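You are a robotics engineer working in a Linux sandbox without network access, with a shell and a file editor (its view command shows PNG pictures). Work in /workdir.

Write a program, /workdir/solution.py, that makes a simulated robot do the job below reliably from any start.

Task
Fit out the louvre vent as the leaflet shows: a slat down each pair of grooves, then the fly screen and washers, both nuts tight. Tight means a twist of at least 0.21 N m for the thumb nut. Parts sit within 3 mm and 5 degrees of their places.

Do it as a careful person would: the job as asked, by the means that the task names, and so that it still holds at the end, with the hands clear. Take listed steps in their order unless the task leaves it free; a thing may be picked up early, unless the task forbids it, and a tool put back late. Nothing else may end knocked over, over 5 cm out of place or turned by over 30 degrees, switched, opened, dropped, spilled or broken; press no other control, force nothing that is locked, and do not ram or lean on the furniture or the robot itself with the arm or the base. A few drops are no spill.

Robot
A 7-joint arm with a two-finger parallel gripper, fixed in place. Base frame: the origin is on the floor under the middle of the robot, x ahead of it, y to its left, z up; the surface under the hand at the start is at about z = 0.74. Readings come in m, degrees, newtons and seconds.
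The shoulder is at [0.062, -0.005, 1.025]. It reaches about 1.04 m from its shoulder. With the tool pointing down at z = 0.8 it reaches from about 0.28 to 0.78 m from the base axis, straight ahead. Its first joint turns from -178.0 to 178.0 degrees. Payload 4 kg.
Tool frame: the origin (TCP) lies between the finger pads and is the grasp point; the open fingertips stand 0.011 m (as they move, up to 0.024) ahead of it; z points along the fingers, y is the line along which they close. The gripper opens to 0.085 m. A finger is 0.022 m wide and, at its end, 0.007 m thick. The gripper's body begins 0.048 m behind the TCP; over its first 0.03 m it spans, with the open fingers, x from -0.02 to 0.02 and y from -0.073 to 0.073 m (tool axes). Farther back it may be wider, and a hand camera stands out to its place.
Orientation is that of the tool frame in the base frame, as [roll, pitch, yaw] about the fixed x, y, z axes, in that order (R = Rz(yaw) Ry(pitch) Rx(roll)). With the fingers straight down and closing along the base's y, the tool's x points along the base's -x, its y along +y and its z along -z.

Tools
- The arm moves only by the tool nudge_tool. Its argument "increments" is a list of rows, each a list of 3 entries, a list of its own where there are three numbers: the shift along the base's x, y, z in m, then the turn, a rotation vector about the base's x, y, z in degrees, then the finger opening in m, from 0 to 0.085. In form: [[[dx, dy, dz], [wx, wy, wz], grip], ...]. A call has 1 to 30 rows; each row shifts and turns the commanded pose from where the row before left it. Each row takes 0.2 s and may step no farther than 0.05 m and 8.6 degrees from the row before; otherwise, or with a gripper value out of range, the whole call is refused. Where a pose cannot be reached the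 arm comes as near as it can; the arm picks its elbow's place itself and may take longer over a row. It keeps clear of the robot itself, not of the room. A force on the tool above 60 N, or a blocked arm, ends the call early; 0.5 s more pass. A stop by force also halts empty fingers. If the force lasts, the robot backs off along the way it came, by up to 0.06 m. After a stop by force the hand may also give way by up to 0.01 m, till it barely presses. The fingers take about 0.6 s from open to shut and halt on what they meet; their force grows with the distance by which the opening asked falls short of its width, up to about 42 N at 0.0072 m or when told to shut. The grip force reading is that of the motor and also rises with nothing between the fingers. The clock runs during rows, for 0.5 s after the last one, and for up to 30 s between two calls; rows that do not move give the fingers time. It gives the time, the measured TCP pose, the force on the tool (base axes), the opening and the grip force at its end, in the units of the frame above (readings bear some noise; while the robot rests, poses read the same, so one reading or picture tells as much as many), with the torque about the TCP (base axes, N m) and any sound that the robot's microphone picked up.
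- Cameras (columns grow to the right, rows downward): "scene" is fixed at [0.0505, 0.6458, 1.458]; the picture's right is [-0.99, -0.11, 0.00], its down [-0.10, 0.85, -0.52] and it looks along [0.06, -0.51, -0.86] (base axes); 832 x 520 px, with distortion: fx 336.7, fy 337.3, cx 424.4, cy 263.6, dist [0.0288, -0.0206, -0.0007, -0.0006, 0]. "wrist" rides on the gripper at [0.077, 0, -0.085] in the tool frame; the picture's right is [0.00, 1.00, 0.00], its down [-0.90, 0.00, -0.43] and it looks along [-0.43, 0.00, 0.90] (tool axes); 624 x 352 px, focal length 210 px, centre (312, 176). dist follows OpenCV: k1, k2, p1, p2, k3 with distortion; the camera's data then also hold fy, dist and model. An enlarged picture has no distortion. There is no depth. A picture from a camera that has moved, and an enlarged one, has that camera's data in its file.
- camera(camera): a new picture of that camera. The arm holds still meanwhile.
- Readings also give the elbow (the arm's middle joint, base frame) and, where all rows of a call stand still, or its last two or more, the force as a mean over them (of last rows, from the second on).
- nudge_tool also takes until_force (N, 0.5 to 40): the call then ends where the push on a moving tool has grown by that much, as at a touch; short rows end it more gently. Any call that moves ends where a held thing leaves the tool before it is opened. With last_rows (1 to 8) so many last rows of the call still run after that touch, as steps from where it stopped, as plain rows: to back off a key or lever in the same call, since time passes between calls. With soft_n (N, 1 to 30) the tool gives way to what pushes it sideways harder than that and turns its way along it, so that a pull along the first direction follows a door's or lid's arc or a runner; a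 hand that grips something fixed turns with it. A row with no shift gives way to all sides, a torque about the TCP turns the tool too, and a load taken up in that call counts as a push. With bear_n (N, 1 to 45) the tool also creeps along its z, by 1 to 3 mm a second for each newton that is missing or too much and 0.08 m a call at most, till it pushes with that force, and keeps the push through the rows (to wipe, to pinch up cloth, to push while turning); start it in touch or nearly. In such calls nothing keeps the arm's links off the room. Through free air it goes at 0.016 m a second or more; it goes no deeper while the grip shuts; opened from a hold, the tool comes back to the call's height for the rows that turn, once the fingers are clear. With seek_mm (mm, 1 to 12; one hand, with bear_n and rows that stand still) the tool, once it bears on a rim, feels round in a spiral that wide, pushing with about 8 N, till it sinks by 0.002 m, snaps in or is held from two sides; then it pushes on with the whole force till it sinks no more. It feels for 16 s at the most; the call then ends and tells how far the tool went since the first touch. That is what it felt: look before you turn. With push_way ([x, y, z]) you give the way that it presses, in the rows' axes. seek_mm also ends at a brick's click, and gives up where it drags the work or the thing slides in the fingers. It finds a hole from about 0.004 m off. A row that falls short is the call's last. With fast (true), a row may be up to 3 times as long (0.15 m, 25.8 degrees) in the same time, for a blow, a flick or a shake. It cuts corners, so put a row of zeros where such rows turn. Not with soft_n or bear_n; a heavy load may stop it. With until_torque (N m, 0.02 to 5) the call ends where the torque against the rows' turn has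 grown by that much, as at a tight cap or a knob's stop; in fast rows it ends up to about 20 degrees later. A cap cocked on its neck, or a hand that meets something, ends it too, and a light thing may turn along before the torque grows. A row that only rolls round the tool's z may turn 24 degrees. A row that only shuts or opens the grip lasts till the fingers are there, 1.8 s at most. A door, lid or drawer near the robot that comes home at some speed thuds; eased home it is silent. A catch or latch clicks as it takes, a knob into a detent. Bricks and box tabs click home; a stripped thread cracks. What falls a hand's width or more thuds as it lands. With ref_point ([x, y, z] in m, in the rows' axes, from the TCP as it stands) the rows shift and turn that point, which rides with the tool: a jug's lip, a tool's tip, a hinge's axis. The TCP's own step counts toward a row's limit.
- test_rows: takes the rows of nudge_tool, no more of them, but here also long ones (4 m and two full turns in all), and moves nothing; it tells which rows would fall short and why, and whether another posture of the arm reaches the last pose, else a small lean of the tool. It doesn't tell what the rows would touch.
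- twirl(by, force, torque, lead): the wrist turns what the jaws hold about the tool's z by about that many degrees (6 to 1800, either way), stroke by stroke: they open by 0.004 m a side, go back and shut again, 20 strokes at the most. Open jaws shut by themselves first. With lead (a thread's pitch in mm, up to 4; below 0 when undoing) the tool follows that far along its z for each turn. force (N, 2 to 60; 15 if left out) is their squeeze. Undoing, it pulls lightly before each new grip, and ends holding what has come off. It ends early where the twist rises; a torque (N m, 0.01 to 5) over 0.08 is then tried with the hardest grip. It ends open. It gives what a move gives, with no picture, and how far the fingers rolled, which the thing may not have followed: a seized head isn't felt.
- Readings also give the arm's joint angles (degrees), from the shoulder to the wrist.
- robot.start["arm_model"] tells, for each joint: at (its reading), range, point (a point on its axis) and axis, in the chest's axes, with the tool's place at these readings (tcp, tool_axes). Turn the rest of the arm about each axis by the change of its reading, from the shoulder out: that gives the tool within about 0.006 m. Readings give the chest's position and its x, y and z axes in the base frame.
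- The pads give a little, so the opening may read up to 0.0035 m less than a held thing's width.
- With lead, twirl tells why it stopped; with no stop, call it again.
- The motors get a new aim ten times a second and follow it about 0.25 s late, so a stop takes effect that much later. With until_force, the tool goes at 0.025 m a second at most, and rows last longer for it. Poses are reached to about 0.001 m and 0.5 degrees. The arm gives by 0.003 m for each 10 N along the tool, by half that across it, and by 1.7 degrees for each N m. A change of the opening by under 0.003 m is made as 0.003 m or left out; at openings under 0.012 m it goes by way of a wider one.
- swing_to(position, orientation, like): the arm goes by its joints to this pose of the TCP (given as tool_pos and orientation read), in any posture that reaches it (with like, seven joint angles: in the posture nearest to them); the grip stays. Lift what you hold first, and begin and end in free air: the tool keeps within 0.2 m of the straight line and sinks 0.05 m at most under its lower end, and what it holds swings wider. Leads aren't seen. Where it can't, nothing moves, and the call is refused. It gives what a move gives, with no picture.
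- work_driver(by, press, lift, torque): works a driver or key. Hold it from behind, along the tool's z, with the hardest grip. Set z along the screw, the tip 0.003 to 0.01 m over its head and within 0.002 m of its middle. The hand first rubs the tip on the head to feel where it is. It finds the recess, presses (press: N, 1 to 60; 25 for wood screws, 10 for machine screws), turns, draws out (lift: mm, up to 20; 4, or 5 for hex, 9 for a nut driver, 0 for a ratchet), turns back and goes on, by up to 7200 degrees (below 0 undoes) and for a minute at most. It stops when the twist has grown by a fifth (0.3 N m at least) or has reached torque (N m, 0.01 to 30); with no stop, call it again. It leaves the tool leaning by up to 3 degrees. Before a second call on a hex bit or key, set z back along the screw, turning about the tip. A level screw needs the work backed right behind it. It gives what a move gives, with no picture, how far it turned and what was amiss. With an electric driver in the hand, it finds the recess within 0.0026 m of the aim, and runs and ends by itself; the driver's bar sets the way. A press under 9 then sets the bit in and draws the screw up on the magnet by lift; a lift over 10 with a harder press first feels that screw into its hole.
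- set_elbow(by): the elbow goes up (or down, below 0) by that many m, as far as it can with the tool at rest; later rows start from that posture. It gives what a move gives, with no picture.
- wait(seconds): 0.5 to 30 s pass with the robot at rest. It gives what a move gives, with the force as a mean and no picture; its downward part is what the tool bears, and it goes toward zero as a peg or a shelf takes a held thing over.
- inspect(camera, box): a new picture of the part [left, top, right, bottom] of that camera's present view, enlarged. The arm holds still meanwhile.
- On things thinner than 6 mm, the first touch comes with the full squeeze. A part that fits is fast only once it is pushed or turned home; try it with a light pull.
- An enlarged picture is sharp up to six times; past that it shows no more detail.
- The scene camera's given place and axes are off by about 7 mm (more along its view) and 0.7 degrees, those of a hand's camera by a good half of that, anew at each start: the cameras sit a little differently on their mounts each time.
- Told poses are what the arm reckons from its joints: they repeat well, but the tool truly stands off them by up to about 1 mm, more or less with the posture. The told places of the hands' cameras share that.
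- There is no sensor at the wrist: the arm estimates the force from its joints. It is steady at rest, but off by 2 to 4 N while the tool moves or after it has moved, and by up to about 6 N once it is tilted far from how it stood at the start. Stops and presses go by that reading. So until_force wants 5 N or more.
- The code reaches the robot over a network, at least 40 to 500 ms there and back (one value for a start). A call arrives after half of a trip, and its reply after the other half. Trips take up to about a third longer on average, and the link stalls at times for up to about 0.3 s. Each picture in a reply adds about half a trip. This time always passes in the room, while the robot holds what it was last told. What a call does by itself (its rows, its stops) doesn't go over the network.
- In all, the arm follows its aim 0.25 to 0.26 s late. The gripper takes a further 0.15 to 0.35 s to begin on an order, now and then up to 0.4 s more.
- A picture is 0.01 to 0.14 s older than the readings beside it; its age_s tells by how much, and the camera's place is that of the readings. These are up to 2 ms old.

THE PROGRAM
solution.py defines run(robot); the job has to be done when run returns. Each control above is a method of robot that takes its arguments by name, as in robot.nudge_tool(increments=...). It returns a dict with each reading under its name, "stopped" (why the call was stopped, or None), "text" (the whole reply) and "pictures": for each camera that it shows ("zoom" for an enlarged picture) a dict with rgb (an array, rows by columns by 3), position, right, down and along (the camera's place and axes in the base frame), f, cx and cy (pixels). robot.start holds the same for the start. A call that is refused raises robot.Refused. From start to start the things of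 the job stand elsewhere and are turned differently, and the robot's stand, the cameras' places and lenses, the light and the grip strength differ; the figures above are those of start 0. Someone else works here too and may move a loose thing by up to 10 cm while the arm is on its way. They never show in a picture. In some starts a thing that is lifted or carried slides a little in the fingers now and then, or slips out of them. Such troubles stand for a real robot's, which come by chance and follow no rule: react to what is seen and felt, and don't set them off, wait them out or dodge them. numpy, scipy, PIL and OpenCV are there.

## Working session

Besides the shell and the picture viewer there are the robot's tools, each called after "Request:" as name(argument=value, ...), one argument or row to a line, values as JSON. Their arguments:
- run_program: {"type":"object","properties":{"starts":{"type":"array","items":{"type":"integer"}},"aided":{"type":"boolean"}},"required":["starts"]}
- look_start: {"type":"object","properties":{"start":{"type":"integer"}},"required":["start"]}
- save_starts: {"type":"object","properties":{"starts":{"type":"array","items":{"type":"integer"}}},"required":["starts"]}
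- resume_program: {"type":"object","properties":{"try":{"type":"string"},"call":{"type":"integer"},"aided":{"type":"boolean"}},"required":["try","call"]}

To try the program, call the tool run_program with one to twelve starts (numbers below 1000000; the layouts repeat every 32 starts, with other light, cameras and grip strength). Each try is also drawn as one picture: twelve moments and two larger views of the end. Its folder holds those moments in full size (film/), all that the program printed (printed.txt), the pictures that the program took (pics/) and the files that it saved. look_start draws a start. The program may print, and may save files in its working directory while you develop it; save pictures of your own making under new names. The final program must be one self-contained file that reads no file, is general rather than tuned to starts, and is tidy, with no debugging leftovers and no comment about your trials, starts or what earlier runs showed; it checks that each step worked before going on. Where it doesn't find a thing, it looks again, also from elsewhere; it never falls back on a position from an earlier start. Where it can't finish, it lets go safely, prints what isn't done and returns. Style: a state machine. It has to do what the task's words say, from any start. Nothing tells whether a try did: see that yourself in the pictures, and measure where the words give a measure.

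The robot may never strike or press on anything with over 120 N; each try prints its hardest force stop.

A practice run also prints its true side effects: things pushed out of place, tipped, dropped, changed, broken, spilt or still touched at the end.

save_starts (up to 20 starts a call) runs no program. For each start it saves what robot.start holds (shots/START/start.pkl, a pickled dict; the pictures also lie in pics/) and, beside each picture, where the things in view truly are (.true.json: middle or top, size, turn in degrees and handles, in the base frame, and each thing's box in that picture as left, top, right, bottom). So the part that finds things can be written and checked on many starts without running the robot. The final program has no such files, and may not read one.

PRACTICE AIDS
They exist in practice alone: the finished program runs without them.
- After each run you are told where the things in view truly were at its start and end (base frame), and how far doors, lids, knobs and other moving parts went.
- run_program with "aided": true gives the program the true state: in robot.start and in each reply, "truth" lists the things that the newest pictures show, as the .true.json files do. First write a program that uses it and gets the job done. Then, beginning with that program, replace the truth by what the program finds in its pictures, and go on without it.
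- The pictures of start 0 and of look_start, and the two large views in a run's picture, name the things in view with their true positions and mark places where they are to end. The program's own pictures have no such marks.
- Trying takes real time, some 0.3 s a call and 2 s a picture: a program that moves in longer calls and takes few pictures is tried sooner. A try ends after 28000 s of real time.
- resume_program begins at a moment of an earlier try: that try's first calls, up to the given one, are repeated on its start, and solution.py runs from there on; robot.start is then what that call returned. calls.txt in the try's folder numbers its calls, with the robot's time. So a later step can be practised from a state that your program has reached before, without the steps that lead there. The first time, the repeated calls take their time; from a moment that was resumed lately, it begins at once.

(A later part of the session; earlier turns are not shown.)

Request:
run_program(
  starts=[3,4,5,6,7,8,9,11,12,13,14,15],
  aided=true,
)

```text
start 3: the program ran to its end; ended at 1251 s after 531 calls; force stops 0; side effects: none; picture: runs/013_start3/film.png
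truly, at the start (base frame, m): louvre slat middle [0.345, 0.493, 0.775], turned -97.0 degrees; louvre slat middle [0.391, 0.487, 0.775], turned -97.0 degrees; louvre slat middle [0.437, 0.482, 0.775], turned -97.0 degrees; louvre slat middle [0.482, 0.476, 0.775], turned -97.0 degrees; louvre slat middle [0.528, 0.471, 0.775], turned -97.0 degrees; louvre slat middle [0.574, 0.465, 0.775], turned -97.0 degrees; fly screen middle [0.436, -0.137, 0.755], turned -92.0 degrees; rubber washer middle [0.757, -0.087, 0.744], turned 150.0 degrees; rubber washer middle [0.604, -0.092, 0.744], turned -78.0 degrees; thumb nut middle [0.716, -0.231, 0.748], turned -160.0 degrees; thumb nut middle [0.608, -0.245, 0.748], turned -163.0 degrees; louvre frame middle [0.45, 0.15, 0.782], turned -90.0 degrees
truly, at the end (base frame, m): louvre slat middle [0.365, 0.15, 0.77], turned 90.0 degrees; louvre slat middle [0.399, 0.151, 0.77], turned 90.0 degrees; louvre slat middle [0.433, 0.151, 0.77], turned 90.0 degrees; louvre slat middle [0.467, 0.15, 0.77], turned 90.0 degrees; louvre slat middle [0.501, 0.15, 0.77], turned 90.0 degrees; louvre slat middle [0.535, 0.151, 0.77], turned 90.0 degrees; fly screen middle [0.451, 0.15, 0.81], turned -90.0 degrees; rubber washer middle [0.451, 0.036, 0.807], turned -113.0 degrees; thumb nut middle [0.45, 0.264, 0.819], turned 117.0 degrees; thumb nut middle [0.45, 0.036, 0.819], turned -63.0 degrees; louvre frame middle [0.45, 0.15, 0.782], turned -90.0 degrees; slat rack middle [0.46, 0.479, 0.753], turned -97.0 degrees; leaflet middle [0.794, 0.26, 0.873], turned -84.0 degrees
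done: six slats, the fly screen and both washers are in place, and both nuts are tight

start 4: the program ran to its end; ended at 481 s after 239 calls; force stops 0; side effects: none; picture: runs/013_start4/film.png
truly, at the start (base frame, m): louvre slat middle [0.388, 0.349, 0.775], turned -89.0 degrees; louvre slat middle [0.434, 0.35, 0.775], turned -89.0 degrees; louvre slat middle [0.48, 0.351, 0.775], turned -89.0 degrees; louvre slat middle [0.526, 0.352, 0.775], turned -89.0 degrees; louvre slat middle [0.572, 0.354, 0.775], turned -89.0 degrees; louvre slat middle [0.618, 0.355, 0.775], turned -89.0 degrees; fly screen middle [0.503, -0.224, 0.755], turned -88.0 degrees; rubber washer middle [0.711, 0.134, 0.744], turned 145.0 degrees; rubber washer middle [0.755, -0.231, 0.744], turned 124.0 degrees; thumb nut middle [0.542, -0.418, 0.748], turned -72.0 degrees; thumb nut middle [0.749, -0.291, 0.748], turned -160.0 degrees; louvre frame middle [0.5, 0.05, 0.782], turned -90.0 degrees; slat rack middle [0.503, 0.352, 0.753], turned -89.0 degrees
truly, at the end (base frame, m): louvre slat middle [0.435, 0.35, 0.775], turned -89.0 degrees; louvre slat middle [0.48, 0.351, 0.775], turned -89.0 degrees; louvre slat middle [0.526, 0.352, 0.775], turned -89.0 degrees; louvre slat middle [0.572, 0.354, 0.775], turned -89.0 degrees; louvre slat middle [0.618, 0.355, 0.775], turned -89.0 degrees; fly screen middle [0.503, -0.224, 0.755], turned -88.0 degrees; rubber washer middle [0.711, 0.134, 0.744], turned 145.0 degrees; rubber washer middle [0.755, -0.231, 0.744], turned 124.0 degrees; thumb nut middle [0.749, -0.291, 0.748], turned -160.0 degrees; slat rack middle [0.503, 0.352, 0.753], turned -89.0 degrees; louvre frame middle [0.5, 0.05, 0.782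], turned -90.0 degrees
setback: no clear way to the next place
setback: no clear way to the next place
setback: no clear way to the next place
setback: no clear way to the next place
setback: the slat does not enter its grooves
setback: no clear way to the next place
setback: no clear way to the next place
setback: no clear way to the next place
setback: no clear way to the next place
not done: slat 2, slat 3, slat 4, slat 5, slat 6, fly screen, left washer, left nut, tightening the left nut, right washer, right nut, tightening the right nut

start 5: the program ran to its end; ended at 519 s after 221 calls; force stops 0; side effects: lv slat2 on the floor; picture: runs/013_start5/film.png
truly, at the start (base frame, m): louvre slat middle [0.431, 0.443, 0.775], turned -96.0 degrees; louvre slat middle [0.477, 0.438, 0.775], turned -96.0 degrees; louvre slat middle [0.523, 0.434, 0.775], turned -96.0 degrees; louvre slat middle [0.569, 0.429, 0.775], turned -96.0 degrees; louvre slat middle [0.614, 0.424, 0.775], turned -96.0 degrees; louvre slat middle [0.66, 0.42, 0.775], turned -96.0 degrees; fly screen middle [0.498, -0.176, 0.755], turned -88.0 degrees; rubber washer middle [0.704, -0.083, 0.744], turned 50.0 degrees; rubber washer middle [0.693, -0.028, 0.744], turned 174.0 degrees; thumb nut middle [0.752, 0.109, 0.748], turned 11.0 degrees; thumb nut middle [0.698, -0.14, 0.748], turned 6.0 degrees; louvre frame middle [0.55, 0.15, 0.782], turned -90.0 degrees; slat rack middle [0.546, 0.431, 0.753], turned -96.0 degrees
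truly, at the end (base frame, m): louvre slat middle [0.431, 0.443, 0.775], turned -96.0 degrees; louvre slat middle [0.185, 0.168, 0.045], turned 17.0 degrees; louvre slat middle [0.523, 0.434, 0.775], turned -96.0 degrees; louvre slat middle [0.569, 0.429, 0.775], turned -96.0 degrees; louvre slat middle [0.614, 0.424, 0.775], turned -96.0 degrees; louvre slat middle [0.66, 0.42, 0.775], turned -96.0 degrees; fly screen middle [0.498, -0.176, 0.755], turned -88.0 degrees; rubber washer middle [0.704, -0.083, 0.744], turned 50.0 degrees; rubber washer middle [0.693, -0.028, 0.744], turned 174.0 degrees; thumb nut middle [0.752, 0.109, 0.748], turned 11.0 degrees; thumb nut middle [0.698, -0.14, 0.748], turned 6.0 degrees; louvre frame middle [0.55, 0.15, 0.782], turned -90.0 degrees; slat rack middle [0.546, 0.431, 0.753], turned -96.0 degrees
setback: the slat does not enter its grooves
setback: the part slipped out of the fingers

start 6: the program ran to its end; ended at 580 s after 321 calls; force stops 0; side effects: none; picture: runs/013_start6/film.png
truly, at the start (base frame, m): louvre slat middle [0.319, 0.304, 0.775], turned -99.0 degrees; louvre slat middle [0.365, 0.297, 0.775], turned -99.0 degrees; louvre slat middle [0.41, 0.29, 0.775], turned -99.0 degrees; louvre slat middle [0.456, 0.283, 0.775], turned -99.0 degrees; louvre slat middle [0.501, 0.276, 0.775], turned -99.0 degrees; louvre slat middle [0.547, 0.269, 0.775], turned -99.0 degrees; fly screen middle [0.379, -0.335, 0.755], turned -67.0 degrees; rubber washer middle [0.609, -0.225, 0.744], turned -47.0 degrees; rubber washer middle [0.663, -0.241, 0.744], turned 4.0 degrees; thumb nut middle [0.665, -0.407, 0.748], turned -56.0 degrees; thumb nut middle [0.608, -0.174, 0.748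], turned -118.0 degrees; louvre frame middle [0.4, 0.0, 0.782], turned -90.0 degrees
truly, at the end (base frame, m): louvre slat middle [0.319, 0.304, 0.775], turned -99.0 degrees; louvre slat middle [0.365, 0.297, 0.775], turned -99.0 degrees; louvre slat middle [0.41, 0.29, 0.775], turned -99.0 degrees; louvre slat middle [0.455, 0.285, 0.775], turned -99.0 degrees; louvre slat middle [0.349, 0.001, 0.77], turned 90.0 degrees; louvre slat middle [0.315, 0.001, 0.77], turned 90.0 degrees; fly screen middle [0.379, -0.335, 0.755], turned -67.0 degrees; slat rack middle [0.433, 0.286, 0.753], turned -99.0 degrees; louvre frame middle [0.4, 0.0, 0.782], turned -90.0 degrees; leaflet middle [0.74, 0.088, 0.873], turned -88.0 degrees
setback: no clear way to the next place
setback: no clear way to the next place
setback: no clear way to the next place
setback: no clear way to the next place
setback: the slat does not enter its grooves
setback: no clear way to the next place
setback: no clear way to the next place
setback: no clear way to the next place
setback: no clear way to the next place
not done: slat 3, slat 4, slat 5, slat 6, fly screen, left washer, left nut, tightening the left nut, right washer, right nut, tightening the right nut

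start 7: the program ran to its end; ended at 848 s after 498 calls; force stops 0; side effects: none; picture: runs/013_start7/film.png
truly, at the start (base frame, m): louvre slat middle [0.336, 0.282, 0.775], turned -71.0 degrees; louvre slat middle [0.38, 0.297, 0.775], turned -71.0 degrees; louvre slat middle [0.423, 0.312, 0.775], turned -71.0 degrees; louvre slat middle [0.467, 0.327, 0.775], turned -71.0 degrees; louvre slat middle [0.51, 0.342, 0.775], turned -71.0 degrees; louvre slat middle [0.553, 0.358, 0.775], turned -71.0 degrees; fly screen middle [0.432, -0.326, 0.755], turned -107.0 degrees; rubber washer middle [0.636, -0.304, 0.744], turned 15.0 degrees; rubber washer middle [0.724, -0.394, 0.744], turned 130.0 degrees; thumb nut middle [0.627, -0.165, 0.748], turned -103.0 degrees; thumb nut middle [0.625, -0.234, 0.748], turned 22.0 degrees; slat rack middle [0.445, 0.32, 0.753], turned -71.0 degrees; louvre frame middle [0.45, 0.0, 0.782], turned -90.0 degrees
truly, at the end (base frame, m): louvre slat middle [0.467, 0.0, 0.77], turned 90.0 degrees; louvre slat middle [0.433, 0.0, 0.77], turned 90.0 degrees; louvre slat middle [0.399, 0.0, 0.77], turned 90.0 degrees; louvre slat middle [0.365, 0.0, 0.77], turned 90.0 degrees; louvre slat middle [0.501, 0.0, 0.77], turned 90.0 degrees; louvre slat middle [0.535, 0.001, 0.77], turned 90.0 degrees; fly screen middle [0.387, -0.296, 0.755], turned -105.0 degrees; rubber washer middle [0.636, -0.304, 0.744], turned 15.0 degrees; rubber washer middle [0.724, -0.394, 0.744], turned 130.0 degrees; thumb nut middle [0.625, -0.234, 0.748], turned 22.0 degrees; louvre frame middle [0.45, 0.0, 0.782], turned -90.0 degrees
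setback: the screen is not where it was
setback: the screen is not where it was
setback: the screen is not where it was
setback: the screen is not where it was
setback: the screen is not where it was
setback: the screen is not where it was
setback: the screen is not where it was
setback: the screen is not where it was
setback: the screen is not where it was
not done: fly screen, left washer, left nut, tightening the left nut, right washer, right nut, tightening the right nut

start 8: the program ran to its end; ended at 437 s after 233 calls; force stops 0; side effects: lv slat3 on the floor; picture: runs/013_start8/film.png
truly, at the start (base frame, m): louvre slat middle [0.313, 0.475, 0.775], turned -69.0 degrees; louvre slat middle [0.356, 0.492, 0.775], turned -69.0 degrees; louvre slat middle [0.399, 0.508, 0.775], turned -69.0 degrees; louvre slat middle [0.442, 0.525, 0.775], turned -69.0 degrees; louvre slat middle [0.485, 0.541, 0.775], turned -69.0 degrees; louvre slat middle [0.528, 0.557, 0.775], turned -69.0 degrees; fly screen middle [0.405, -0.176, 0.755], turned 79.0 degrees; rubber washer middle [0.597, -0.119, 0.744], turned 24.0 degrees; rubber washer middle [0.642, 0.24, 0.744], turned -123.0 degrees; thumb nut middle [0.759, -0.108, 0.748], turned -158.0 degrees; thumb nut middle [0.637, 0.018, 0.748], turned -146.0 degrees; louvre frame middle [0.45, 0.2, 0.782], turned -90.0 degrees; leaflet middle [0.822, 0.196, 0.873], turned -91.0 degrees
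truly, at the end (base frame, m): louvre slat middle [0.313, 0.475, 0.775], turned -69.0 degrees; louvre slat middle [0.365, 0.2, 0.77], turned 90.0 degrees; louvre slat middle [0.399, 0.2, 0.77], turned 90.0 degrees; louvre slat middle [0.485, 0.541, 0.786], turned -70.0 degrees; louvre slat middle [0.528, 0.557, 0.775], turned -69.0 degrees; fly screen middle [0.405, -0.176, 0.755], turned 79.0 degrees; rubber washer middle [0.597, -0.119, 0.744], turned 24.0 degrees; thumb nut middle [0.637, 0.018, 0.748], turned -146.0 degrees; slat rack middle [0.421, 0.516, 0.753], turned -69.0 degrees; louvre frame middle [0.45, 0.2, 0.782], turned -90.0 degrees; leaflet middle [0.822, 0.196, 0.873], turned -91.0 degrees
setback: the fingers met something over the slat
setback: the part slipped out of the fingers

start 9: the program ran to its end; ended at 1223 s after 530 calls; force stops 0; side effects: none; picture: runs/013_start9/film.png
truly, at the start (base frame, m): louvre slat middle [0.47, 0.366, 0.775], turned -79.0 degrees; louvre slat middle [0.515, 0.375, 0.775], turned -79.0 degrees; louvre slat middle [0.56, 0.385, 0.775], turned -79.0 degrees; louvre slat middle [0.605, 0.394, 0.775], turned -79.0 degrees; louvre slat middle [0.65, 0.403, 0.775], turned -79.0 degrees; louvre slat middle [0.696, 0.412, 0.775], turned -79.0 degrees; fly screen middle [0.515, -0.19, 0.755], turned -90.0 degrees; rubber washer middle [0.747, 0.067, 0.744], turned -147.0 degrees; rubber washer middle [0.709, -0.275, 0.744], turned -70.0 degrees; thumb nut middle [0.753, -0.042, 0.748], turned 17.0 degrees; thumb nut middle [0.618, -0.352, 0.748], turned -167.0 degrees; louvre frame middle [0.55, 0.1, 0.782], turned -90.0 degrees; slat rack middle [0.583, 0.389, 0.753], turned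 -79.0 degrees
truly, at the end (base frame, m): louvre slat middle [0.465, 0.1, 0.77], turned 90.0 degrees; louvre slat middle [0.499, 0.1, 0.77], turned 90.0 degrees; louvre slat middle [0.533, 0.101, 0.77], turned 90.0 degrees; louvre slat middle [0.567, 0.1, 0.77], turned 90.0 degrees; louvre slat middle [0.601, 0.1, 0.77], turned 90.0 degrees; louvre slat middle [0.635, 0.101, 0.77], turned 90.0 degrees; fly screen middle [0.55, 0.1, 0.81], turned -90.0 degrees; rubber washer middle [0.55, 0.214, 0.807], turned 119.0 degrees; rubber washer middle [0.55, -0.013, 0.807], turned 34.0 degrees; thumb nut middle [0.55, 0.214, 0.819], turned 118.0 degrees; thumb nut middle [0.55, -0.014, 0.819], turned -67.0 degrees; louvre frame middle [0.55, 0.1, 0.782], turned -90.0 degrees; slat rack middle [0.583, 0.389, 0.753], turned -79.0 degrees
setback: the washer is not where it was
done: six slats, the fly screen and both washers are in place, and both nuts are tight

start 11: the program ran to its end; ended at 1226 s after 545 calls; force stops 0; side effects: none; picture: runs/013_start11/film.png
truly, at the start (base frame, m): louvre slat middle [0.298, 0.435, 0.775], turned -86.0 degrees; louvre slat middle [0.344, 0.438, 0.775], turned -86.0 degrees; louvre slat middle [0.39, 0.441, 0.775], turned -86.0 degrees; louvre slat middle [0.436, 0.444, 0.775], turned -86.0 degrees; louvre slat middle [0.482, 0.447, 0.775], turned -86.0 degrees; louvre slat middle [0.528, 0.451, 0.775], turned -86.0 degrees; fly screen middle [0.388, -0.168, 0.755], turned 0.0 degrees; rubber washer middle [0.553, -0.162, 0.744], turned 157.0 degrees; rubber washer middle [0.603, -0.16, 0.744], turned -158.0 degrees; thumb nut middle [0.597, -0.264, 0.748], turned 44.0 degrees; thumb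 nut middle [0.636, -0.044, 0.748], turned -4.0 degrees; louvre frame middle [0.45, 0.15, 0.782], turned -90.0 degrees
truly, at the end (base frame, m): louvre slat middle [0.365, 0.15, 0.77], turned 90.0 degrees; louvre slat middle [0.399, 0.15, 0.77], turned 90.0 degrees; louvre slat middle [0.433, 0.149, 0.77], turned 90.0 degrees; louvre slat middle [0.467, 0.15, 0.77], turned 90.0 degrees; louvre slat middle [0.501, 0.15, 0.77], turned 90.0 degrees; louvre slat middle [0.535, 0.151, 0.77], turned 90.0 degrees; fly screen middle [0.45, 0.149, 0.81], turned -90.0 degrees; rubber washer middle [0.45, 0.036, 0.807], turned -57.0 degrees; thumb nut middle [0.45, 0.036, 0.819], turned 145.0 degrees; thumb nut middle [0.45, 0.264, 0.819], turned -95.0 degrees; louvre frame middle [0.45, 0.15, 0.782], turned -90.0 degrees; slat rack middle [0.412, 0.443, 0.753], turned -86.0 degrees
done: six slats, the fly screen and both washers are in place, and both nuts are tight

start 12: the program ran to its end; ended at 356 s after 211 calls; force stops 0; side effects: none; picture: runs/013_start12/film.png
truly, at the start (base frame, m): louvre slat middle [0.338, 0.468, 0.775], turned -87.0 degrees; louvre slat middle [0.383, 0.47, 0.775], turned -87.0 degrees; louvre slat middle [0.429, 0.473, 0.775], turned -87.0 degrees; louvre slat middle [0.475, 0.476, 0.775], turned -87.0 degrees; louvre slat middle [0.521, 0.478, 0.775], turned -87.0 degrees; louvre slat middle [0.567, 0.481, 0.775], turned -87.0 degrees; fly screen middle [0.419, -0.096, 0.755], turned -2.0 degrees; rubber washer middle [0.632, 0.075, 0.744], turned -122.0 degrees; rubber washer middle [0.503, -0.278, 0.744], turned 88.0 degrees; thumb nut middle [0.702, -0.074, 0.748], turned 38.0 degrees; thumb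 nut middle [0.642, 0.184, 0.748], turned -76.0 degrees; louvre frame middle [0.45, 0.2, 0.782], turned -90.0 degrees; slat rack middle [0.452, 0.474, 0.753], turned -87.0 degrees
truly, at the end (base frame, m): louvre slat middle [0.365, 0.2, 0.77], turned 90.0 degrees; louvre slat middle [0.399, 0.2, 0.77], turned 90.0 degrees; louvre slat middle [0.43, 0.474, 0.775], turned -87.0 degrees; louvre slat middle [0.475, 0.476, 0.775], turned -87.0 degrees; louvre slat middle [0.521, 0.478, 0.775], turned -87.0 degrees; louvre slat middle [0.567, 0.481, 0.775], turned -87.0 degrees; fly screen middle [0.419, -0.096, 0.755], turned -2.0 degrees; rubber washer middle [0.503, -0.278, 0.744], turned 88.0 degrees; thumb nut middle [0.642, 0.184, 0.748], turned -76.0 degrees; slat rack middle [0.452, 0.474, 0.753], turned -87.0 degrees; louvre frame middle [0.45, 0.2, 0.782], turned -90.0 degrees
setback: the part slipped out of the fingers

start 13: the program ran to its end; ended at 1196 s after 559 calls; force stops 0; side effects: none; picture: runs/013_start13/film.png
truly, at the start (base frame, m): louvre slat middle [0.313, 0.432, 0.775], turned -66.0 degrees; louvre slat middle [0.355, 0.45, 0.775], turned -66.0 degrees; louvre slat middle [0.397, 0.468, 0.775], turned -66.0 degrees; louvre slat middle [0.439, 0.487, 0.775], turned -66.0 degrees; louvre slat middle [0.481, 0.505, 0.775], turned -66.0 degrees; louvre slat middle [0.524, 0.523, 0.775], turned -66.0 degrees; fly screen middle [0.406, -0.255, 0.755], turned -69.0 degrees; rubber washer middle [0.634, 0.197, 0.744], turned 175.0 degrees; rubber washer middle [0.604, -0.168, 0.744], turned 160.0 degrees; thumb nut middle [0.628, -0.288, 0.748], turned 117.0 degrees; thumb nut middle [0.616, -0.1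, 0.748], turned 42.0 degrees; louvre frame middle [0.45, 0.15, 0.782], turned -90.0 degrees; leaflet middle [0.8, 0.096, 0.873], turned -95.0 degrees
truly, at the end (base frame, m): louvre slat middle [0.365, 0.15, 0.77], turned 90.0 degrees; louvre slat middle [0.399, 0.151, 0.77], turned 90.0 degrees; louvre slat middle [0.433, 0.151, 0.77], turned 90.0 degrees; louvre slat middle [0.467, 0.151, 0.77], turned 90.0 degrees; louvre slat middle [0.501, 0.149, 0.77], turned 90.0 degrees; louvre slat middle [0.535, 0.151, 0.77], turned 90.0 degrees; fly screen middle [0.449, 0.15, 0.81], turned -90.0 degrees; rubber washer middle [0.45, 0.037, 0.807], turned -54.0 degrees; thumb nut middle [0.45, 0.036, 0.819], turned -153.0 degrees; thumb nut middle [0.45, 0.264, 0.819], turned -68.0 degrees; louvre frame middle [0.45, 0.15, 0.782], turned -90.0 degrees; slat rack middle [0.418, 0.477, 0.753], turned -67.0 degrees; leaflet middle [0.8, 0.096, 0.873], turned -95.0 degrees
setback: the screen is not where it was
done: six slats, the fly screen and both washers are in place, and both nuts are tight

start 14: the program ran to its end; ended at 1090 s after 509 calls; force stops 0; side effects: none; picture: runs/013_start14/film.png
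truly, at the start (base frame, m): louvre slat middle [0.401, 0.33, 0.775], turned -82.0 degrees; louvre slat middle [0.447, 0.337, 0.775], turned -82.0 degrees; louvre slat middle [0.493, 0.343, 0.775], turned -82.0 degrees; louvre slat middle [0.538, 0.349, 0.775], turned -82.0 degrees; louvre slat middle [0.584, 0.355, 0.775], turned -82.0 degrees; louvre slat middle [0.629, 0.362, 0.775], turned -82.0 degrees; fly screen middle [0.546, -0.313, 0.755], turned 103.0 degrees; rubber washer middle [0.762, 0.115, 0.744], turned -72.0 degrees; rubber washer middle [0.769, -0.236, 0.744], turned 154.0 degrees; thumb nut middle [0.784, -0.303, 0.748], turned -165.0 degrees; thumb nut middle [0.778, -0.088, 0.748], turned -113.0 degrees; slat rack middle [0.515, 0.346, 0.753], turned -82.0 degrees
truly, at the end (base frame, m): louvre slat middle [0.465, 0.05, 0.77], turned 90.0 degrees; louvre slat middle [0.499, 0.05, 0.77], turned 90.0 degrees; louvre slat middle [0.533, 0.05, 0.77], turned 90.0 degrees; louvre slat middle [0.567, 0.049, 0.77], turned 90.0 degrees; louvre slat middle [0.601, 0.05, 0.77], turned 90.0 degrees; louvre slat middle [0.635, 0.049, 0.77], turned 90.0 degrees; fly screen middle [0.55, 0.051, 0.81], turned 90.0 degrees; rubber washer middle [0.55, 0.164, 0.807], turned 28.0 degrees; rubber washer middle [0.55, -0.063, 0.807], turned -85.0 degrees; thumb nut middle [0.55, -0.064, 0.819], turned -62.0 degrees; thumb nut middle [0.55, 0.164, 0.819], turned 113.0 degrees; louvre frame middle [0.55, 0.05, 0.782], turned -90.0 degrees; slat rack middle [0.515, 0.346, 0.753], turned -82.0 degrees
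done: six slats, the fly screen and both washers are in place, and both nuts are tight

start 15: the program ran to its end; ended at 1143 s after 569 calls; force stops 0; side effects: none; picture: runs/013_start15/film.png
truly, at the start (base frame, m): louvre slat middle [0.434, 0.501, 0.775], turned -94.0 degrees; louvre slat middle [0.48, 0.498, 0.775], turned -94.0 degrees; louvre slat middle [0.526, 0.495, 0.775], turned -94.0 degrees; louvre slat middle [0.572, 0.492, 0.775], turned -94.0 degrees; louvre slat middle [0.617, 0.488, 0.775], turned -94.0 degrees; louvre slat middle [0.663, 0.485, 0.775], turned -94.0 degrees; fly screen middle [0.467, -0.124, 0.755], turned 99.0 degrees; rubber washer middle [0.65, -0.226, 0.744], turned -30.0 degrees; rubber washer middle [0.682, 0.271, 0.744], turned -37.0 degrees; thumb nut middle [0.687, 0.121, 0.748], turned 6.0 degrees; thumb nut middle [0.671, -0.112, 0.748], turned -119.0 degrees; louvre frame middle [0.5, 0.2, 0.782], turned -90.0 degrees
truly, at the end (base frame, m): louvre slat middle [0.415, 0.199, 0.77], turned 90.0 degrees; louvre slat middle [0.449, 0.2, 0.77], turned 90.0 degrees; louvre slat middle [0.483, 0.2, 0.77], turned 90.0 degrees; louvre slat middle [0.517, 0.2, 0.77], turned 90.0 degrees; louvre slat middle [0.551, 0.199, 0.77], turned 90.0 degrees; louvre slat middle [0.585, 0.2, 0.77], turned 90.0 degrees; fly screen middle [0.5, 0.2, 0.81], turned 90.0 degrees; rubber washer middle [0.499, 0.087, 0.807], turned 54.0 degrees; thumb nut middle [0.5, 0.086, 0.819], turned 87.0 degrees; thumb nut middle [0.5, 0.314, 0.819], turned 143.0 degrees; louvre frame middle [0.5, 0.2, 0.782], turned -90.0 degrees; slat rack middle [0.549, 0.493, 0.753], turned -94.0 degrees; leaflet middle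 [0.846, 0.18, 0.873], turned -89.0 degrees
done: six slats, the fly screen and both washers are in place, and both nuts are tight
```

```bash
cd /workdir; for s in 4 6; do echo == $s; grep -v ' fit ' runs/013_start$s/log.txt | cut -c1-190 | awk '/SETBACK/{c++} c<2' | tail -22; done
```

```text
== 4
74 130s STATE check_slats
81 151s travel [0.4997 0.1072 0.9971] q [21 25 0 85 11 75 -114] legs 7 off 2
83 151s heights (-0.1988 None None None None None)
83 151s STATE step_done
83 151s STATE choose_step
83 151s STATE take_slat
83 151s plan 1 slat 3 -1 0.0360 (35 0.0000 16.00 16 135.92)
89 168s travel [0.4333 0.4329 0.8626] q [34 37 0 103 -60 34 107] legs 6 off 0
101 182s STATE insert_slat
104 191s travel [0.3872 0.0482 0.8935] q [51 27 0 135 64 54 152] legs 3 off 2
106 191s slat shift 0.3638
116 200s enter 0.0000 0.0080 at 5.86 rise 2.68 [0.0000 0.9000 6.50]
118 203s STATE square_slat
118 203s SETBACK no clear way to the next place
118 203s STATE recover
120 205s STATE find_vent
124 219s travel [0.4416 0.0492 1.06] q [9 3 0 103 2 63 -10] legs 4 off 1
126 219s STATE choose_step
126 219s STATE insert_slat
130 235s travel [0.3868 0.0482 0.8937] q [51 27 0 135 64 54 152] legs 4 off 2
132 235s slat shift 2.52
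132 235s STATE square_slat
== 6
152 246s enter 0.0000 0.0340 at 33.72 rise 0.0770 [-2.50 -1.40 0.9000]
155 249s STATE check_slats
161 270s travel [0.3997 0.0591 0.9965] q [20 11 0 105 12 68 -114] legs 6 off 1
163 270s heights (-0.1594 -0.2204 None None None None)
163 270s STATE step_done
163 270s STATE choose_step
163 270s STATE take_slat
163 270s plan 2 slat 0 -1 0.0340 (45 0.0400 16.00 14.02 141.46)
169 288s travel [0.4679 0.3641 0.8607] q [22 38 0 115 -89 38 139] legs 6 off 1
182 302s STATE insert_slat
185 311s travel [0.3219 0.0396 0.8912] q [62 33 0 136 52 61 146] legs 3 off 3
187 311s slat shift 0.7257
187 311s STATE square_slat
187 311s SETBACK no clear way to the next place
187 311s STATE recover
189 313s STATE find_vent
193 326s travel [0.3877 0.0010 1.06] q [0 2 0 102 0 75 0] legs 4 off 0
195 326s STATE choose_step
195 326s STATE insert_slat
199 341s travel [0.3217 0.0402 0.8918] q [62 33 0 135 52 61 147] legs 4 off 2
201 341s slat shift 0.4233
201 341s STATE square_slat
```

```bash
cd /workdir && for s in 5 8 12; do echo == $s; grep -v ' fit ' runs/013_start$s/log.txt | cut -c1-190 | tail -42; done
```

```text
== 5
29 78s travel [0.4844 0.4964 0.8625] q [43 46 0 76 -19 45 53] legs 1 off 0
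40 96s STATE insert_slat
43 107s travel [0.4049 0.1482 0.8926] q [40 25 -20 130 67 54 151] legs 3 off 0
45 107s slat shift -0.7628
45 107s STATE square_slat
52 133s travel [0.4186 0.1496 0.9050] q [35 28 0 102 18 64 -135] legs 7 off 2
65 152s STATE insert_slat
72 177s travel [0.4046 0.1474 0.8929] q [39 24 -20 130 68 53 151] legs 7 off 1
74 177s slat shift 0.3180
85 192s enter 0.0000 0.0080 at 5.75 rise 1.88 [-0.7000 1.60 5.40]
87 196s STATE square_slat
94 221s travel [0.4184 0.1498 0.9048] q [35 28 0 102 18 63 -135] legs 7 off 2
107 240s STATE insert_slat
114 265s travel [0.4046 0.1486 0.8930] q [32 26 -30 130 69 57 149] legs 7 off 0
116 265s slat shift -2.06
116 265s STATE square_slat
123 292s travel [0.4184 0.1497 0.9048] q [35 28 0 102 18 63 -135] legs 7 off 1
126 298s   stop: nudge_tool stopped in row 6: the force on the tool changed by as much as was asked; the commanded pose now lies on the row's line, as far along as the tool got
135 310s STATE insert_slat
142 335s travel [0.4045 0.1475 0.8927] q [32 26 -30 130 69 58 149] legs 7 off 1
144 335s slat shift -1.32
144 335s STATE square_slat
151 362s travel [0.4186 0.1497 0.9046] q [35 28 0 102 18 63 -135] legs 7 off 2
166 384s STATE insert_slat
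173 409s travel [0.4051 0.1482 0.8925] q [39 25 -20 130 68 53 151] legs 7 off 2
175 409s slat shift -2.06
175 409s STATE square_slat
175 409s SETBACK the slat does not enter its grooves
175 409s STATE recover
177 413s STATE find_vent
181 429s travel [0.4926 0.1496 1.06] q [22 13 0 91 5 66 -23] legs 4 off 0
183 429s STATE choose_step
183 429s STATE insert_slat
187 447s travel [0.4052 0.1485 0.8926] q [32 26 -30 130 69 58 149] legs 4 off 1
189 447s slat shift -2.07
189 447s STATE square_slat
196 474s travel [0.4184 0.1495 0.9047] q [35 28 0 102 18 63 -135] legs 7 off 1
211 495s   stop: nudge_tool stopped in row 4: the held thing left the tool; the commanded pose is now the measured one
211 495s SETBACK the part slipped out of the fingers
216 509s travel [0.3645 0.1269 1.01] q [23 -2 0 117 0 54 0] legs 3 off 0
219 517s travel [0.4210 0.0911 0.9717] q [5 13 0 108 -13 60 95] legs 2 off 2
221 517s END real 639.60 cpu 23.99
== 8
94 178s STATE square_slat
101 203s travel [0.3162 0.2011 0.9051] q [50 24 0 109 14 63 -148] legs 7 off 1
106 210s SETBACK the fingers met something over the slat
106 210s STATE recover
108 212s STATE find_vent
110 220s travel [0.3895 0.2007 1.06] q [37 4 0 101 8 65 -39] legs 2 off 3
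112 220s STATE check_slats
115 231s travel [0.4483 0.1421 0.9977] q [12 15 0 99 -13 64 84] legs 3 off 2
117 231s heights (0.0905 None None None None None)
117 231s STATE choose_step
117 231s STATE find_slats
119 238s travel [0.4211 0.4409 1.04] q [51 28 0 71 0 70 0] legs 2 off 0
120 238s slats 3 ([0.4407 0.5250 0.8023] [0.4835 0.5412 0.8023] [0.5260 0.5578 0.8023])
120 238s STATE choose_step
120 238s STATE take_slat
120 238s plan 1 slat 0 -1 0.0360 (20 0.0000 16.00 16 78.32)
122 248s travel [0.4196 0.5799 0.8626] q [50 53 0 61 -21 58 70] legs 2 off 2
135 264s STATE insert_slat
137 272s travel [0.3347 0.2002 0.8945] q [63 24 -10 127 54 56 149] legs 2 off 3
139 272s slat shift 0.1008
149 284s   stop: nudge_tool stopped in row 2: the force on the tool changed by as much as was asked; the commanded pose now lies on the row's line, as far along as the tool got
150 284s enter 0.0000 0.0080 at -0.7381 rise 0.0405 [-2.10 2.40 2.30]
152 287s STATE square_slat
159 310s travel [0.3163 0.2008 0.9045] q [50 24 0 109 14 63 -148] legs 7 off 1
174 328s STATE insert_slat
181 351s travel [0.3358 0.1995 0.8928] q [63 25 -10 127 54 56 149] legs 7 off 3
183 351s slat shift -0.3110
194 363s enter 0.0000 0.0080 at 8.38 rise -0.3613 [-0.6000 2.40 -0.7000]
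196 365s enter 0.0000 0.0360 at 36.52 rise -0.3777 [-1.20 2.20 -0.6000]
199 370s STATE check_slats
207 394s travel [0.4484 0.2595 0.9970] q [40 29 0 78 9 80 -132] legs 8 off 2
209 394s heights (0.1568 0.2542 None None None None)
209 394s STATE step_done
209 394s STATE choose_step
209 394s STATE take_slat
209 394s plan 2 slat 1 -1 0.0360 (20 0.0000 16.00 16 81.96)
213 409s travel [0.4625 0.5961 0.8626] q [48 59 0 47 -19 66 69] legs 4 off 1
224 422s   stop: nudge_tool stopped in row 3: the held thing left the tool; the commanded pose is now the measured one
224 422s SETBACK the part slipped out of the fingers
228 430s travel [0.4475 0.4958 1.01] q [52 38 0 60 0 71 0] legs 2 off 0
231 436s travel [0.5144 0.4923 0.9717] q [42 54 0 35 -11 89 80] legs 2 off 2
233 436s END real 517.13 cpu 29.64
== 12
50 92s travel [0.3019 0.1984 0.8932] q [76 23 0 129 49 54 149] legs 3 off 3
52 92s slat shift 0.1412
60 99s enter 0.0000 0.0080 at 6.98 rise 2.53 [-2.40 2.70 2.10]
62 101s STATE square_slat
69 123s travel [0.3167 0.1991 0.9033] q [50 24 0 110 14 63 -148] legs 7 off 1
78 133s STATE insert_slat
85 155s travel [0.3017 0.1979 0.8920] q [76 24 0 129 49 54 149] legs 7 off 2
87 155s slat shift -1.74
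87 155s STATE square_slat
94 178s travel [0.3165 0.1997 0.9036] q [50 24 0 109 14 63 -148] legs 7 off 1
97 181s   stop: nudge_tool stopped in row 5: the force on the tool changed by as much as was asked; the commanded pose now lies on the row's line, as far along as the tool got
106 190s STATE insert_slat
113 212s travel [0.3022 0.1980 0.8913] q [76 24 0 129 49 53 148] legs 7 off 3
115 212s slat shift 0.2291
126 221s enter -0.7000 0.0080 at 8.60 rise 0.1948 [-1.50 2.30 1.00]
128 222s enter -0.7000 0.0240 at 23.88 rise 0.1958 [-2.30 1.30 0.9000]
131 226s STATE check_slats
137 246s travel [0.4490 0.2579 0.9955] q [39 29 0 79 9 80 -131] legs 6 off 1
139 246s heights (-0.0272 None None None None None)
139 246s STATE step_done
139 246s STATE choose_step
139 246s STATE take_slat
139 246s plan 1 slat 2 -1 0.0360 (20 0.0000 16.00 16 83.27)
143 260s travel [0.3787 0.5282 0.8620] q [52 42 0 85 -20 40 55] legs 4 off 1
156 273s STATE insert_slat
159 282s travel [0.3353 0.1998 0.8932] q [63 25 -10 127 54 56 149] legs 3 off 0
161 282s slat shift 0.0351
172 292s enter 0.0000 0.0080 at 7.90 rise -0.0201 [-3.10 1.50 -1.40]
174 294s enter 0.0000 0.0360 at 36.07 rise -0.0332 [-1.50 2.90 0.4000]
177 298s STATE check_slats
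185 320s travel [0.4487 0.2578 0.9959] q [39 29 0 79 9 80 -132] legs 8 off 1
187 320s heights (-0.1710 -0.1953 None None None None)
187 320s STATE step_done
187 320s STATE choose_step
187 320s STATE take_slat
187 320s plan 2 slat 0 -1 0.0360 (20 0.0000 16.00 16 86.50)
191 334s travel [0.4244 0.5309 0.8620] q [49 45 0 77 -20 45 57] legs 4 off 2
203 344s   stop: nudge_tool stopped in row 3: the held thing left the tool; the commanded pose is now the measured one
203 344s SETBACK the part slipped out of the fingers
206 350s travel [0.3926 0.4267 1.01] q [52 25 0 82 0 62 0] legs 1 off 0
209 356s travel [0.4595 0.4233 0.9717] q [41 39 0 65 -12 74 84] legs 2 off 1
211 356s END real 460.11 cpu 23.68
```

```bash
cd /workdir && cat rec.py held.py slides.py t14.py t15.py replay.py; cat runs/013_start8/log.txt | sed -n 1,400p | grep -v ' fit ' | sed -n 18,45p | cut -c1-200
```

```text
"""helpers to read a run's record"""
import pickle,glob,sys,cv2,numpy as np
import build
G={}
exec(build.source(False),G); globals().update({k:v for k,v in G.items() if not k.startswith('__')})
def folder(tag):
    return '/workdir/runs/'+tag
def load(tag):
    out=[]; f=open(folder(tag)+'/rec.pkl','rb')
    while True:
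        try: out.append(pickle.load(f))
        except EOFError: break
    return out
def pic(c):
    ps=c['reply']['pictures']
    p=ps.get('zoom') or ps.get('wrist') or ps.get('scene')
    return dict(p,rgb=cv2.imdecode(p['rgb'],1)) if p else None
def calls(R): return {r['n']:r for r in R if r['kind']=='call'}
def sheet(ims,cols,out,sc=1.0):
    ims=[cv2.resize(i,None,fx=sc,fy=sc,interpolation=cv2.INTER_AREA if sc<1 else cv2.INTER_CUBIC) for i in ims]
    h=max(i.shape[0] for i in ims); w=max(i.shape[1] for i in ims); rows=-(-len(ims)//cols)
    S=np.zeros((rows*h,cols*w,3),np.uint8)
    for k,i in enumerate(ims): S[k//cols*h:k//cols*h+i.shape[0],k%cols*w:k%cols*w+i.shape[1]]=i
    cv2.imwrite(out,S[...,::-1])
def overlay(R,n,fits=True,last=True):
    c=calls(R)[n]; p=pic(c); im=p['rgb'].copy()
    if fits:
        F=[r for r in R if r['kind']=='fit' and any(v[0]==n for v in r['views'])]
        for r in (F[-1:] if last else F):
            v=[v for v in r['views'] if v[0]==n][-1]
            pts=Pose(*r['pose']).out(r['outline'][0]); s=Pose(v[1],v[2]).into(pts)
            px=p['f']*s[:,:2]/np.maximum(s[:,2:],0.005)+[p['cx']-0.5,p['cy']-0.5]
            free=np.unpackbits(v[3])[:im.shape[0]*im.shape[1]].reshape(im.shape[:2])
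            for x,y in px:
                if 0<=x<im.shape[1]-1 and 0<=y<im.shape[0]-1: im[int(round(y)),int(round(x))]=(0,255,255) if free[int(y),int(x)] else (255,0,255)
    cv2.putText(im,str(n),(5,18),0,0.6,(255,255,0),2)
    return im
if __name__=='__main__':
    a=sys.argv[1:]; R=load(a[0]); opts=[x for x in a[1:] if x.startswith('-')]; ns=[int(x) for x in a[1:] if not x.startswith('-')]
    ims=[overlay(R,n,'-raw' not in opts,'-all' not in opts) for n in ns]
    sheet(ims,1 if len(ims)==1 else 2 if len(ims)<=6 else 3,'/workdir/v1.png',2 if len(ims)==1 else 1.2 if len(ims)<=6 else 0.9)
import sys
from rec import *
def held(tag,a,b,name='louvre slat'):
    R=load(tag); C=calls(R); pose=None
    for n in range(0,b+1):
        if n not in C: continue
        r=C[n]['reply']
        if r.get('tool_pos'): pose=Pose(r['tool_pos'],turn('xyz',r['orientation'])); last=r
        if n<a: continue
        T=[t for t in r.get('truth',[]) if t['name']==name]
        s=''
        if T:
            t=min(T,key=lambda t:np.linalg.norm(np.array(t['centre'])-pose.p))
            s='%s in tool %s yaw %s tilt %s z %s'%(t['centre'],np.round(pose.into(t['centre'])*1e3,1),t.get('yaw'),t.get('tilt'),t.get('foot_top_z'))
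        kw=C[n]['kw']; inc=kw.get('increments')
        d=np.round(np.sum([i[0] for i in inc],0)*1e3,1) if inc else ''
        print(n,C[n]['name'][:6],d,s,*((r['contact_force'],r['finger_gap'],r['grip_force']) if r.get('tool_pos') else ()),'STOP' if r.get('stopped') else '')
if __name__=='__main__': held(sys.argv[1],int(sys.argv[2]),int(sys.argv[3]),*sys.argv[4:])
import sys
from rec import *
def slides(tag):
    R=load(tag); C=calls(R); prev=None; t0=0
    for n in sorted(C):
        r=C[n]['reply']
        if not r.get('tool_pos'): continue
        pose=Pose(r['tool_pos'],turn('xyz',r['orientation']))
        if r['grip_force']<8 or r['finger_gap']<0.003: prev=None; continue
        T=[t for t in r.get('truth',[]) if t['name'] in('louvre slat','fly screen','rubber washer','thumb nut')]
        if not T: continue
        t=min(T,key=lambda t:np.linalg.norm(np.array(t['centre'])-pose.p)); c=pose.into(t['centre'])*1e3
        if np.linalg.norm(c)>90: continue
        if prev is None: t0=r['time_s']; print('grip',n,t['name'],np.round(c,1),'gap',r['finger_gap'],'F',r['grip_force'])
        elif np.linalg.norm(c-prev)>2.2: print('   ',n,C[n]['name'],'+%.0fs'%(r['time_s']-t0),'moved',np.round(c-prev,1),'world',np.round(pose.R@(c-prev),1),t.get('yaw'),t.get('tilt'),t.get('foot_top_z'))
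        prev=c
if __name__=='__main__':
    for t in sys.argv[1:]: print(t); slides(t)
from rec import *
import re
def mount_of(tag):
    for l in open(folder(tag)+'/log.txt'):
        if ' mount ' in l: return np.array(re.search(r'mount \[(.*?)\]',l).group(1).split(),float)
def getview(C,n,mount):
    k=n
    while not C[k]['reply'].get('tool_pos'): k-=1
    return View(pic(C[n]),mount,C[k]['reply']['finger_gap'])
def polygon(radius,sides,colour,drop=0.0,height=0.0):
    ring=[radius*along_bearing(a)+height*UP for a in (np.arange(sides)+0.5)*360/sides]
    L=[Outline.line(ring[i-1],ring[i],colour,drop,0.0015,0.001) for i in range(sides)]
    return sum(L[1:],L[0])
if __name__=='__main__':
  for tag in ['012_start3','012_start6','012_start2']:
    R=load(tag); C=calls(R); m=mount_of(tag)
    F=[r for r in R if r['kind']=='fit' and 'take_ring' in r['text'] and np.abs(r['outline'][0]).max()>0.014]
    for g in (F[:3],F[3:6]):
        V=[getview(C,r['n'],m) for r in g]; p0=Pose(*g[-1]['pose'])
        for Rr,rr in [(0.0149,0.0032),(0.015,0.0032),(0.015,0.0033),(0.015,0.0034),(0.0151,0.0033)]:
            o=polygon(Rr,12,ANY,0.016)+polygon(Rr,12,ANY,-0.016,-0.016)+Outline.circle(rr,ANY,hole=True,count=32)
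            out=[]
            for v in V:
                f=best_fit([v],o,[p0*Pose.flat(0,0,0,a) for a in (0,10,20)],(3,3,3,0,3,10),2)
                out.append('%s t%.1f y%.1f s%.2f/%d'%(np.round(p0.into(f.pose.p)*1e3,2),rotvec(p0.R.T@f.pose.R)[1],f.pose.yaw%30,f.support,f.count))
            print(tag,g[0]['n'],Rr,rr,*out)
from t14 import *
def draw(v,rgb,o,pose,sc=1):
    im=cv2.resize(rgb,None,fx=sc,fy=sc,interpolation=cv2.INTER_CUBIC)
    s,f,e,_=find_edges(v,v.camera,o,pose,0.3)
    for p,a,b in zip(v.project(pose.out(o.points)),s,f):
        cv2.circle(im,tuple(np.round((p+.5)*sc-.5).astype(int).tolist()),1,(0,255,0) if b else (255,0,0) if a else (0,0,255),-1)
    return im
if __name__=='__main__':
  ims=[]
  for tag in ['012_start2']:
    R=load(tag); C=calls(R); m=mount_of(tag)
    F=[r for r in R if r['kind']=='fit' and 'take_ring' in r['text'] and np.abs(r['outline'][0]).max()>0.014]
    g=F[3:6]; p0=Pose(*g[-1]['pose'])
    o=polygon(.015,12,ANY,0.016)+polygon(.015,12,ANY,-0.016,-0.016)+Outline.circle(.0033,ANY,hole=True,count=32)
    for r in g[::2]:
      v=getview(C,r['n'],m)
      for tl in (0,3):
        f=best_fit([v],o,[p0*Pose.flat(0,0,0,a) for a in (0,10,20)],(3,3,3,0,tl,10),2)
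        im=draw(v,pic(C[r['n']])['rgb'],o,f.pose,2); c=(v.project(f.pose.p)*2).astype(int)
        ims.append(im[max(0,c[1]-330):c[1]+250,c[0]-320:c[0]+320]); print(p0.into(f.pose.p)*1e3,f.support)
  sheet(ims,2,'v1.png')
"""replays a run's replies into the present source; drops into the handler on divergence"""
import sys,pickle,cv2,numpy as np,build,rec,os
class End(BaseException): pass
class Fake:
    class Refused(Exception): pass
    def __init__(s,R,upto=None):
        s.R=[r for r in R if r['kind'] in('call','refused')]; s.i=1; s.start=s.dec(s.R[0]); s.upto=upto
    def dec(s,r):
        d=dict(r['reply']); d['pictures']={c:dict(p,rgb=cv2.imdecode(p['rgb'],1)) for c,p in d['pictures'].items()}; return d
    def __getattr__(s,name):
        def call(**kw):
            if s.i>=len(s.R): raise End('end of record at %s'%name)
            r=s.R[s.i]; s.i+=1
            if s.upto and r['n']>s.upto: raise End('upto')
            if r['name']!=name: raise End('diverged at %d: %s instead of %s'%(r['n'],name,r['name']))
            if r['kind']=='refused': raise s.Refused(r['text'])
            return s.dec(r)
        return call
def replay(tag,upto=None,extra=''):
    G={}; exec(compile(build.source(True)+'\n\n'+open('/workdir/shim.py').read()+'\n'+extra,'sol','exec'),G)
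    R=rec.load(tag); os.makedirs('/tmp/rp',exist_ok=True); os.chdir('/tmp/rp')
    try: G['run'](Fake(R,upto))
    except End as e: print('END',e)
    G['_L']['f'].close(); G['_L']['rec'].close(); os.chdir('/workdir')
    return G
if __name__=='__main__':
    replay(sys.argv[1],int(sys.argv[2]) if len(sys.argv)>2 else None)
26 53s STATE find_slats
28 63s travel [0.4212 0.4406 1.04] q [51 28 0 71 0 70 0] legs 2 off 0
29 63s slats 5 ([0.4406 0.5247 0.8023] [0.4838 0.5411 0.8023] [0.3979 0.5084 0.8023] [0.5264 0.5575 0.8023] [0.3558 0.4925 0.8023])
29 63s STATE choose_step
29 63s STATE take_slat
29 63s plan 0 slat 4 -1 0.0260 (20 0.0000 16.00 16 77.17)
31 73s travel [0.3348 0.5474 0.8626] q [55 43 0 81 -23 46 71] legs 2 off 1
42 88s STATE insert_slat
45 97s travel [0.3005 0.2001 0.8948] q [76 23 0 129 48 54 149] legs 3 off 3
47 97s slat shift 0.2807
58 108s enter 0.0000 0.0080 at 7.42 rise 0.2079 [-0.2000 2.10 -0.5000]
60 110s enter 0.0000 0.0280 at 28.33 rise 0.2162 [-2.30 2.40 -0.1000]
63 115s STATE check_slats
69 136s travel [0.4488 0.2593 0.9967] q [40 29 0 78 9 80 -132] legs 6 off 2
71 136s heights (0.0275 None None None None None)
71 136s STATE step_done
71 136s STATE choose_step
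71 136s STATE take_slat
71 136s plan 1 slat 2 -1 0.0360 (20 0.0000 16.00 16 80.53)
75 152s travel [0.3772 0.5634 0.8626] q [53 48 0 72 -22 52 70] legs 4 off 2
89 169s STATE insert_slat
92 178s travel [0.3348 0.2001 0.8941] q [63 24 -10 127 54 56 149] legs 3 off 1
94 178s slat shift -1.60
94 178s STATE square_slat
101 203s travel [0.3162 0.2011 0.9051] q [50 24 0 109 14 63 -148] legs 7 off 1
106 210s SETBACK the fingers met something over the slat
106 210s STATE recover
108 212s STATE find_vent
```

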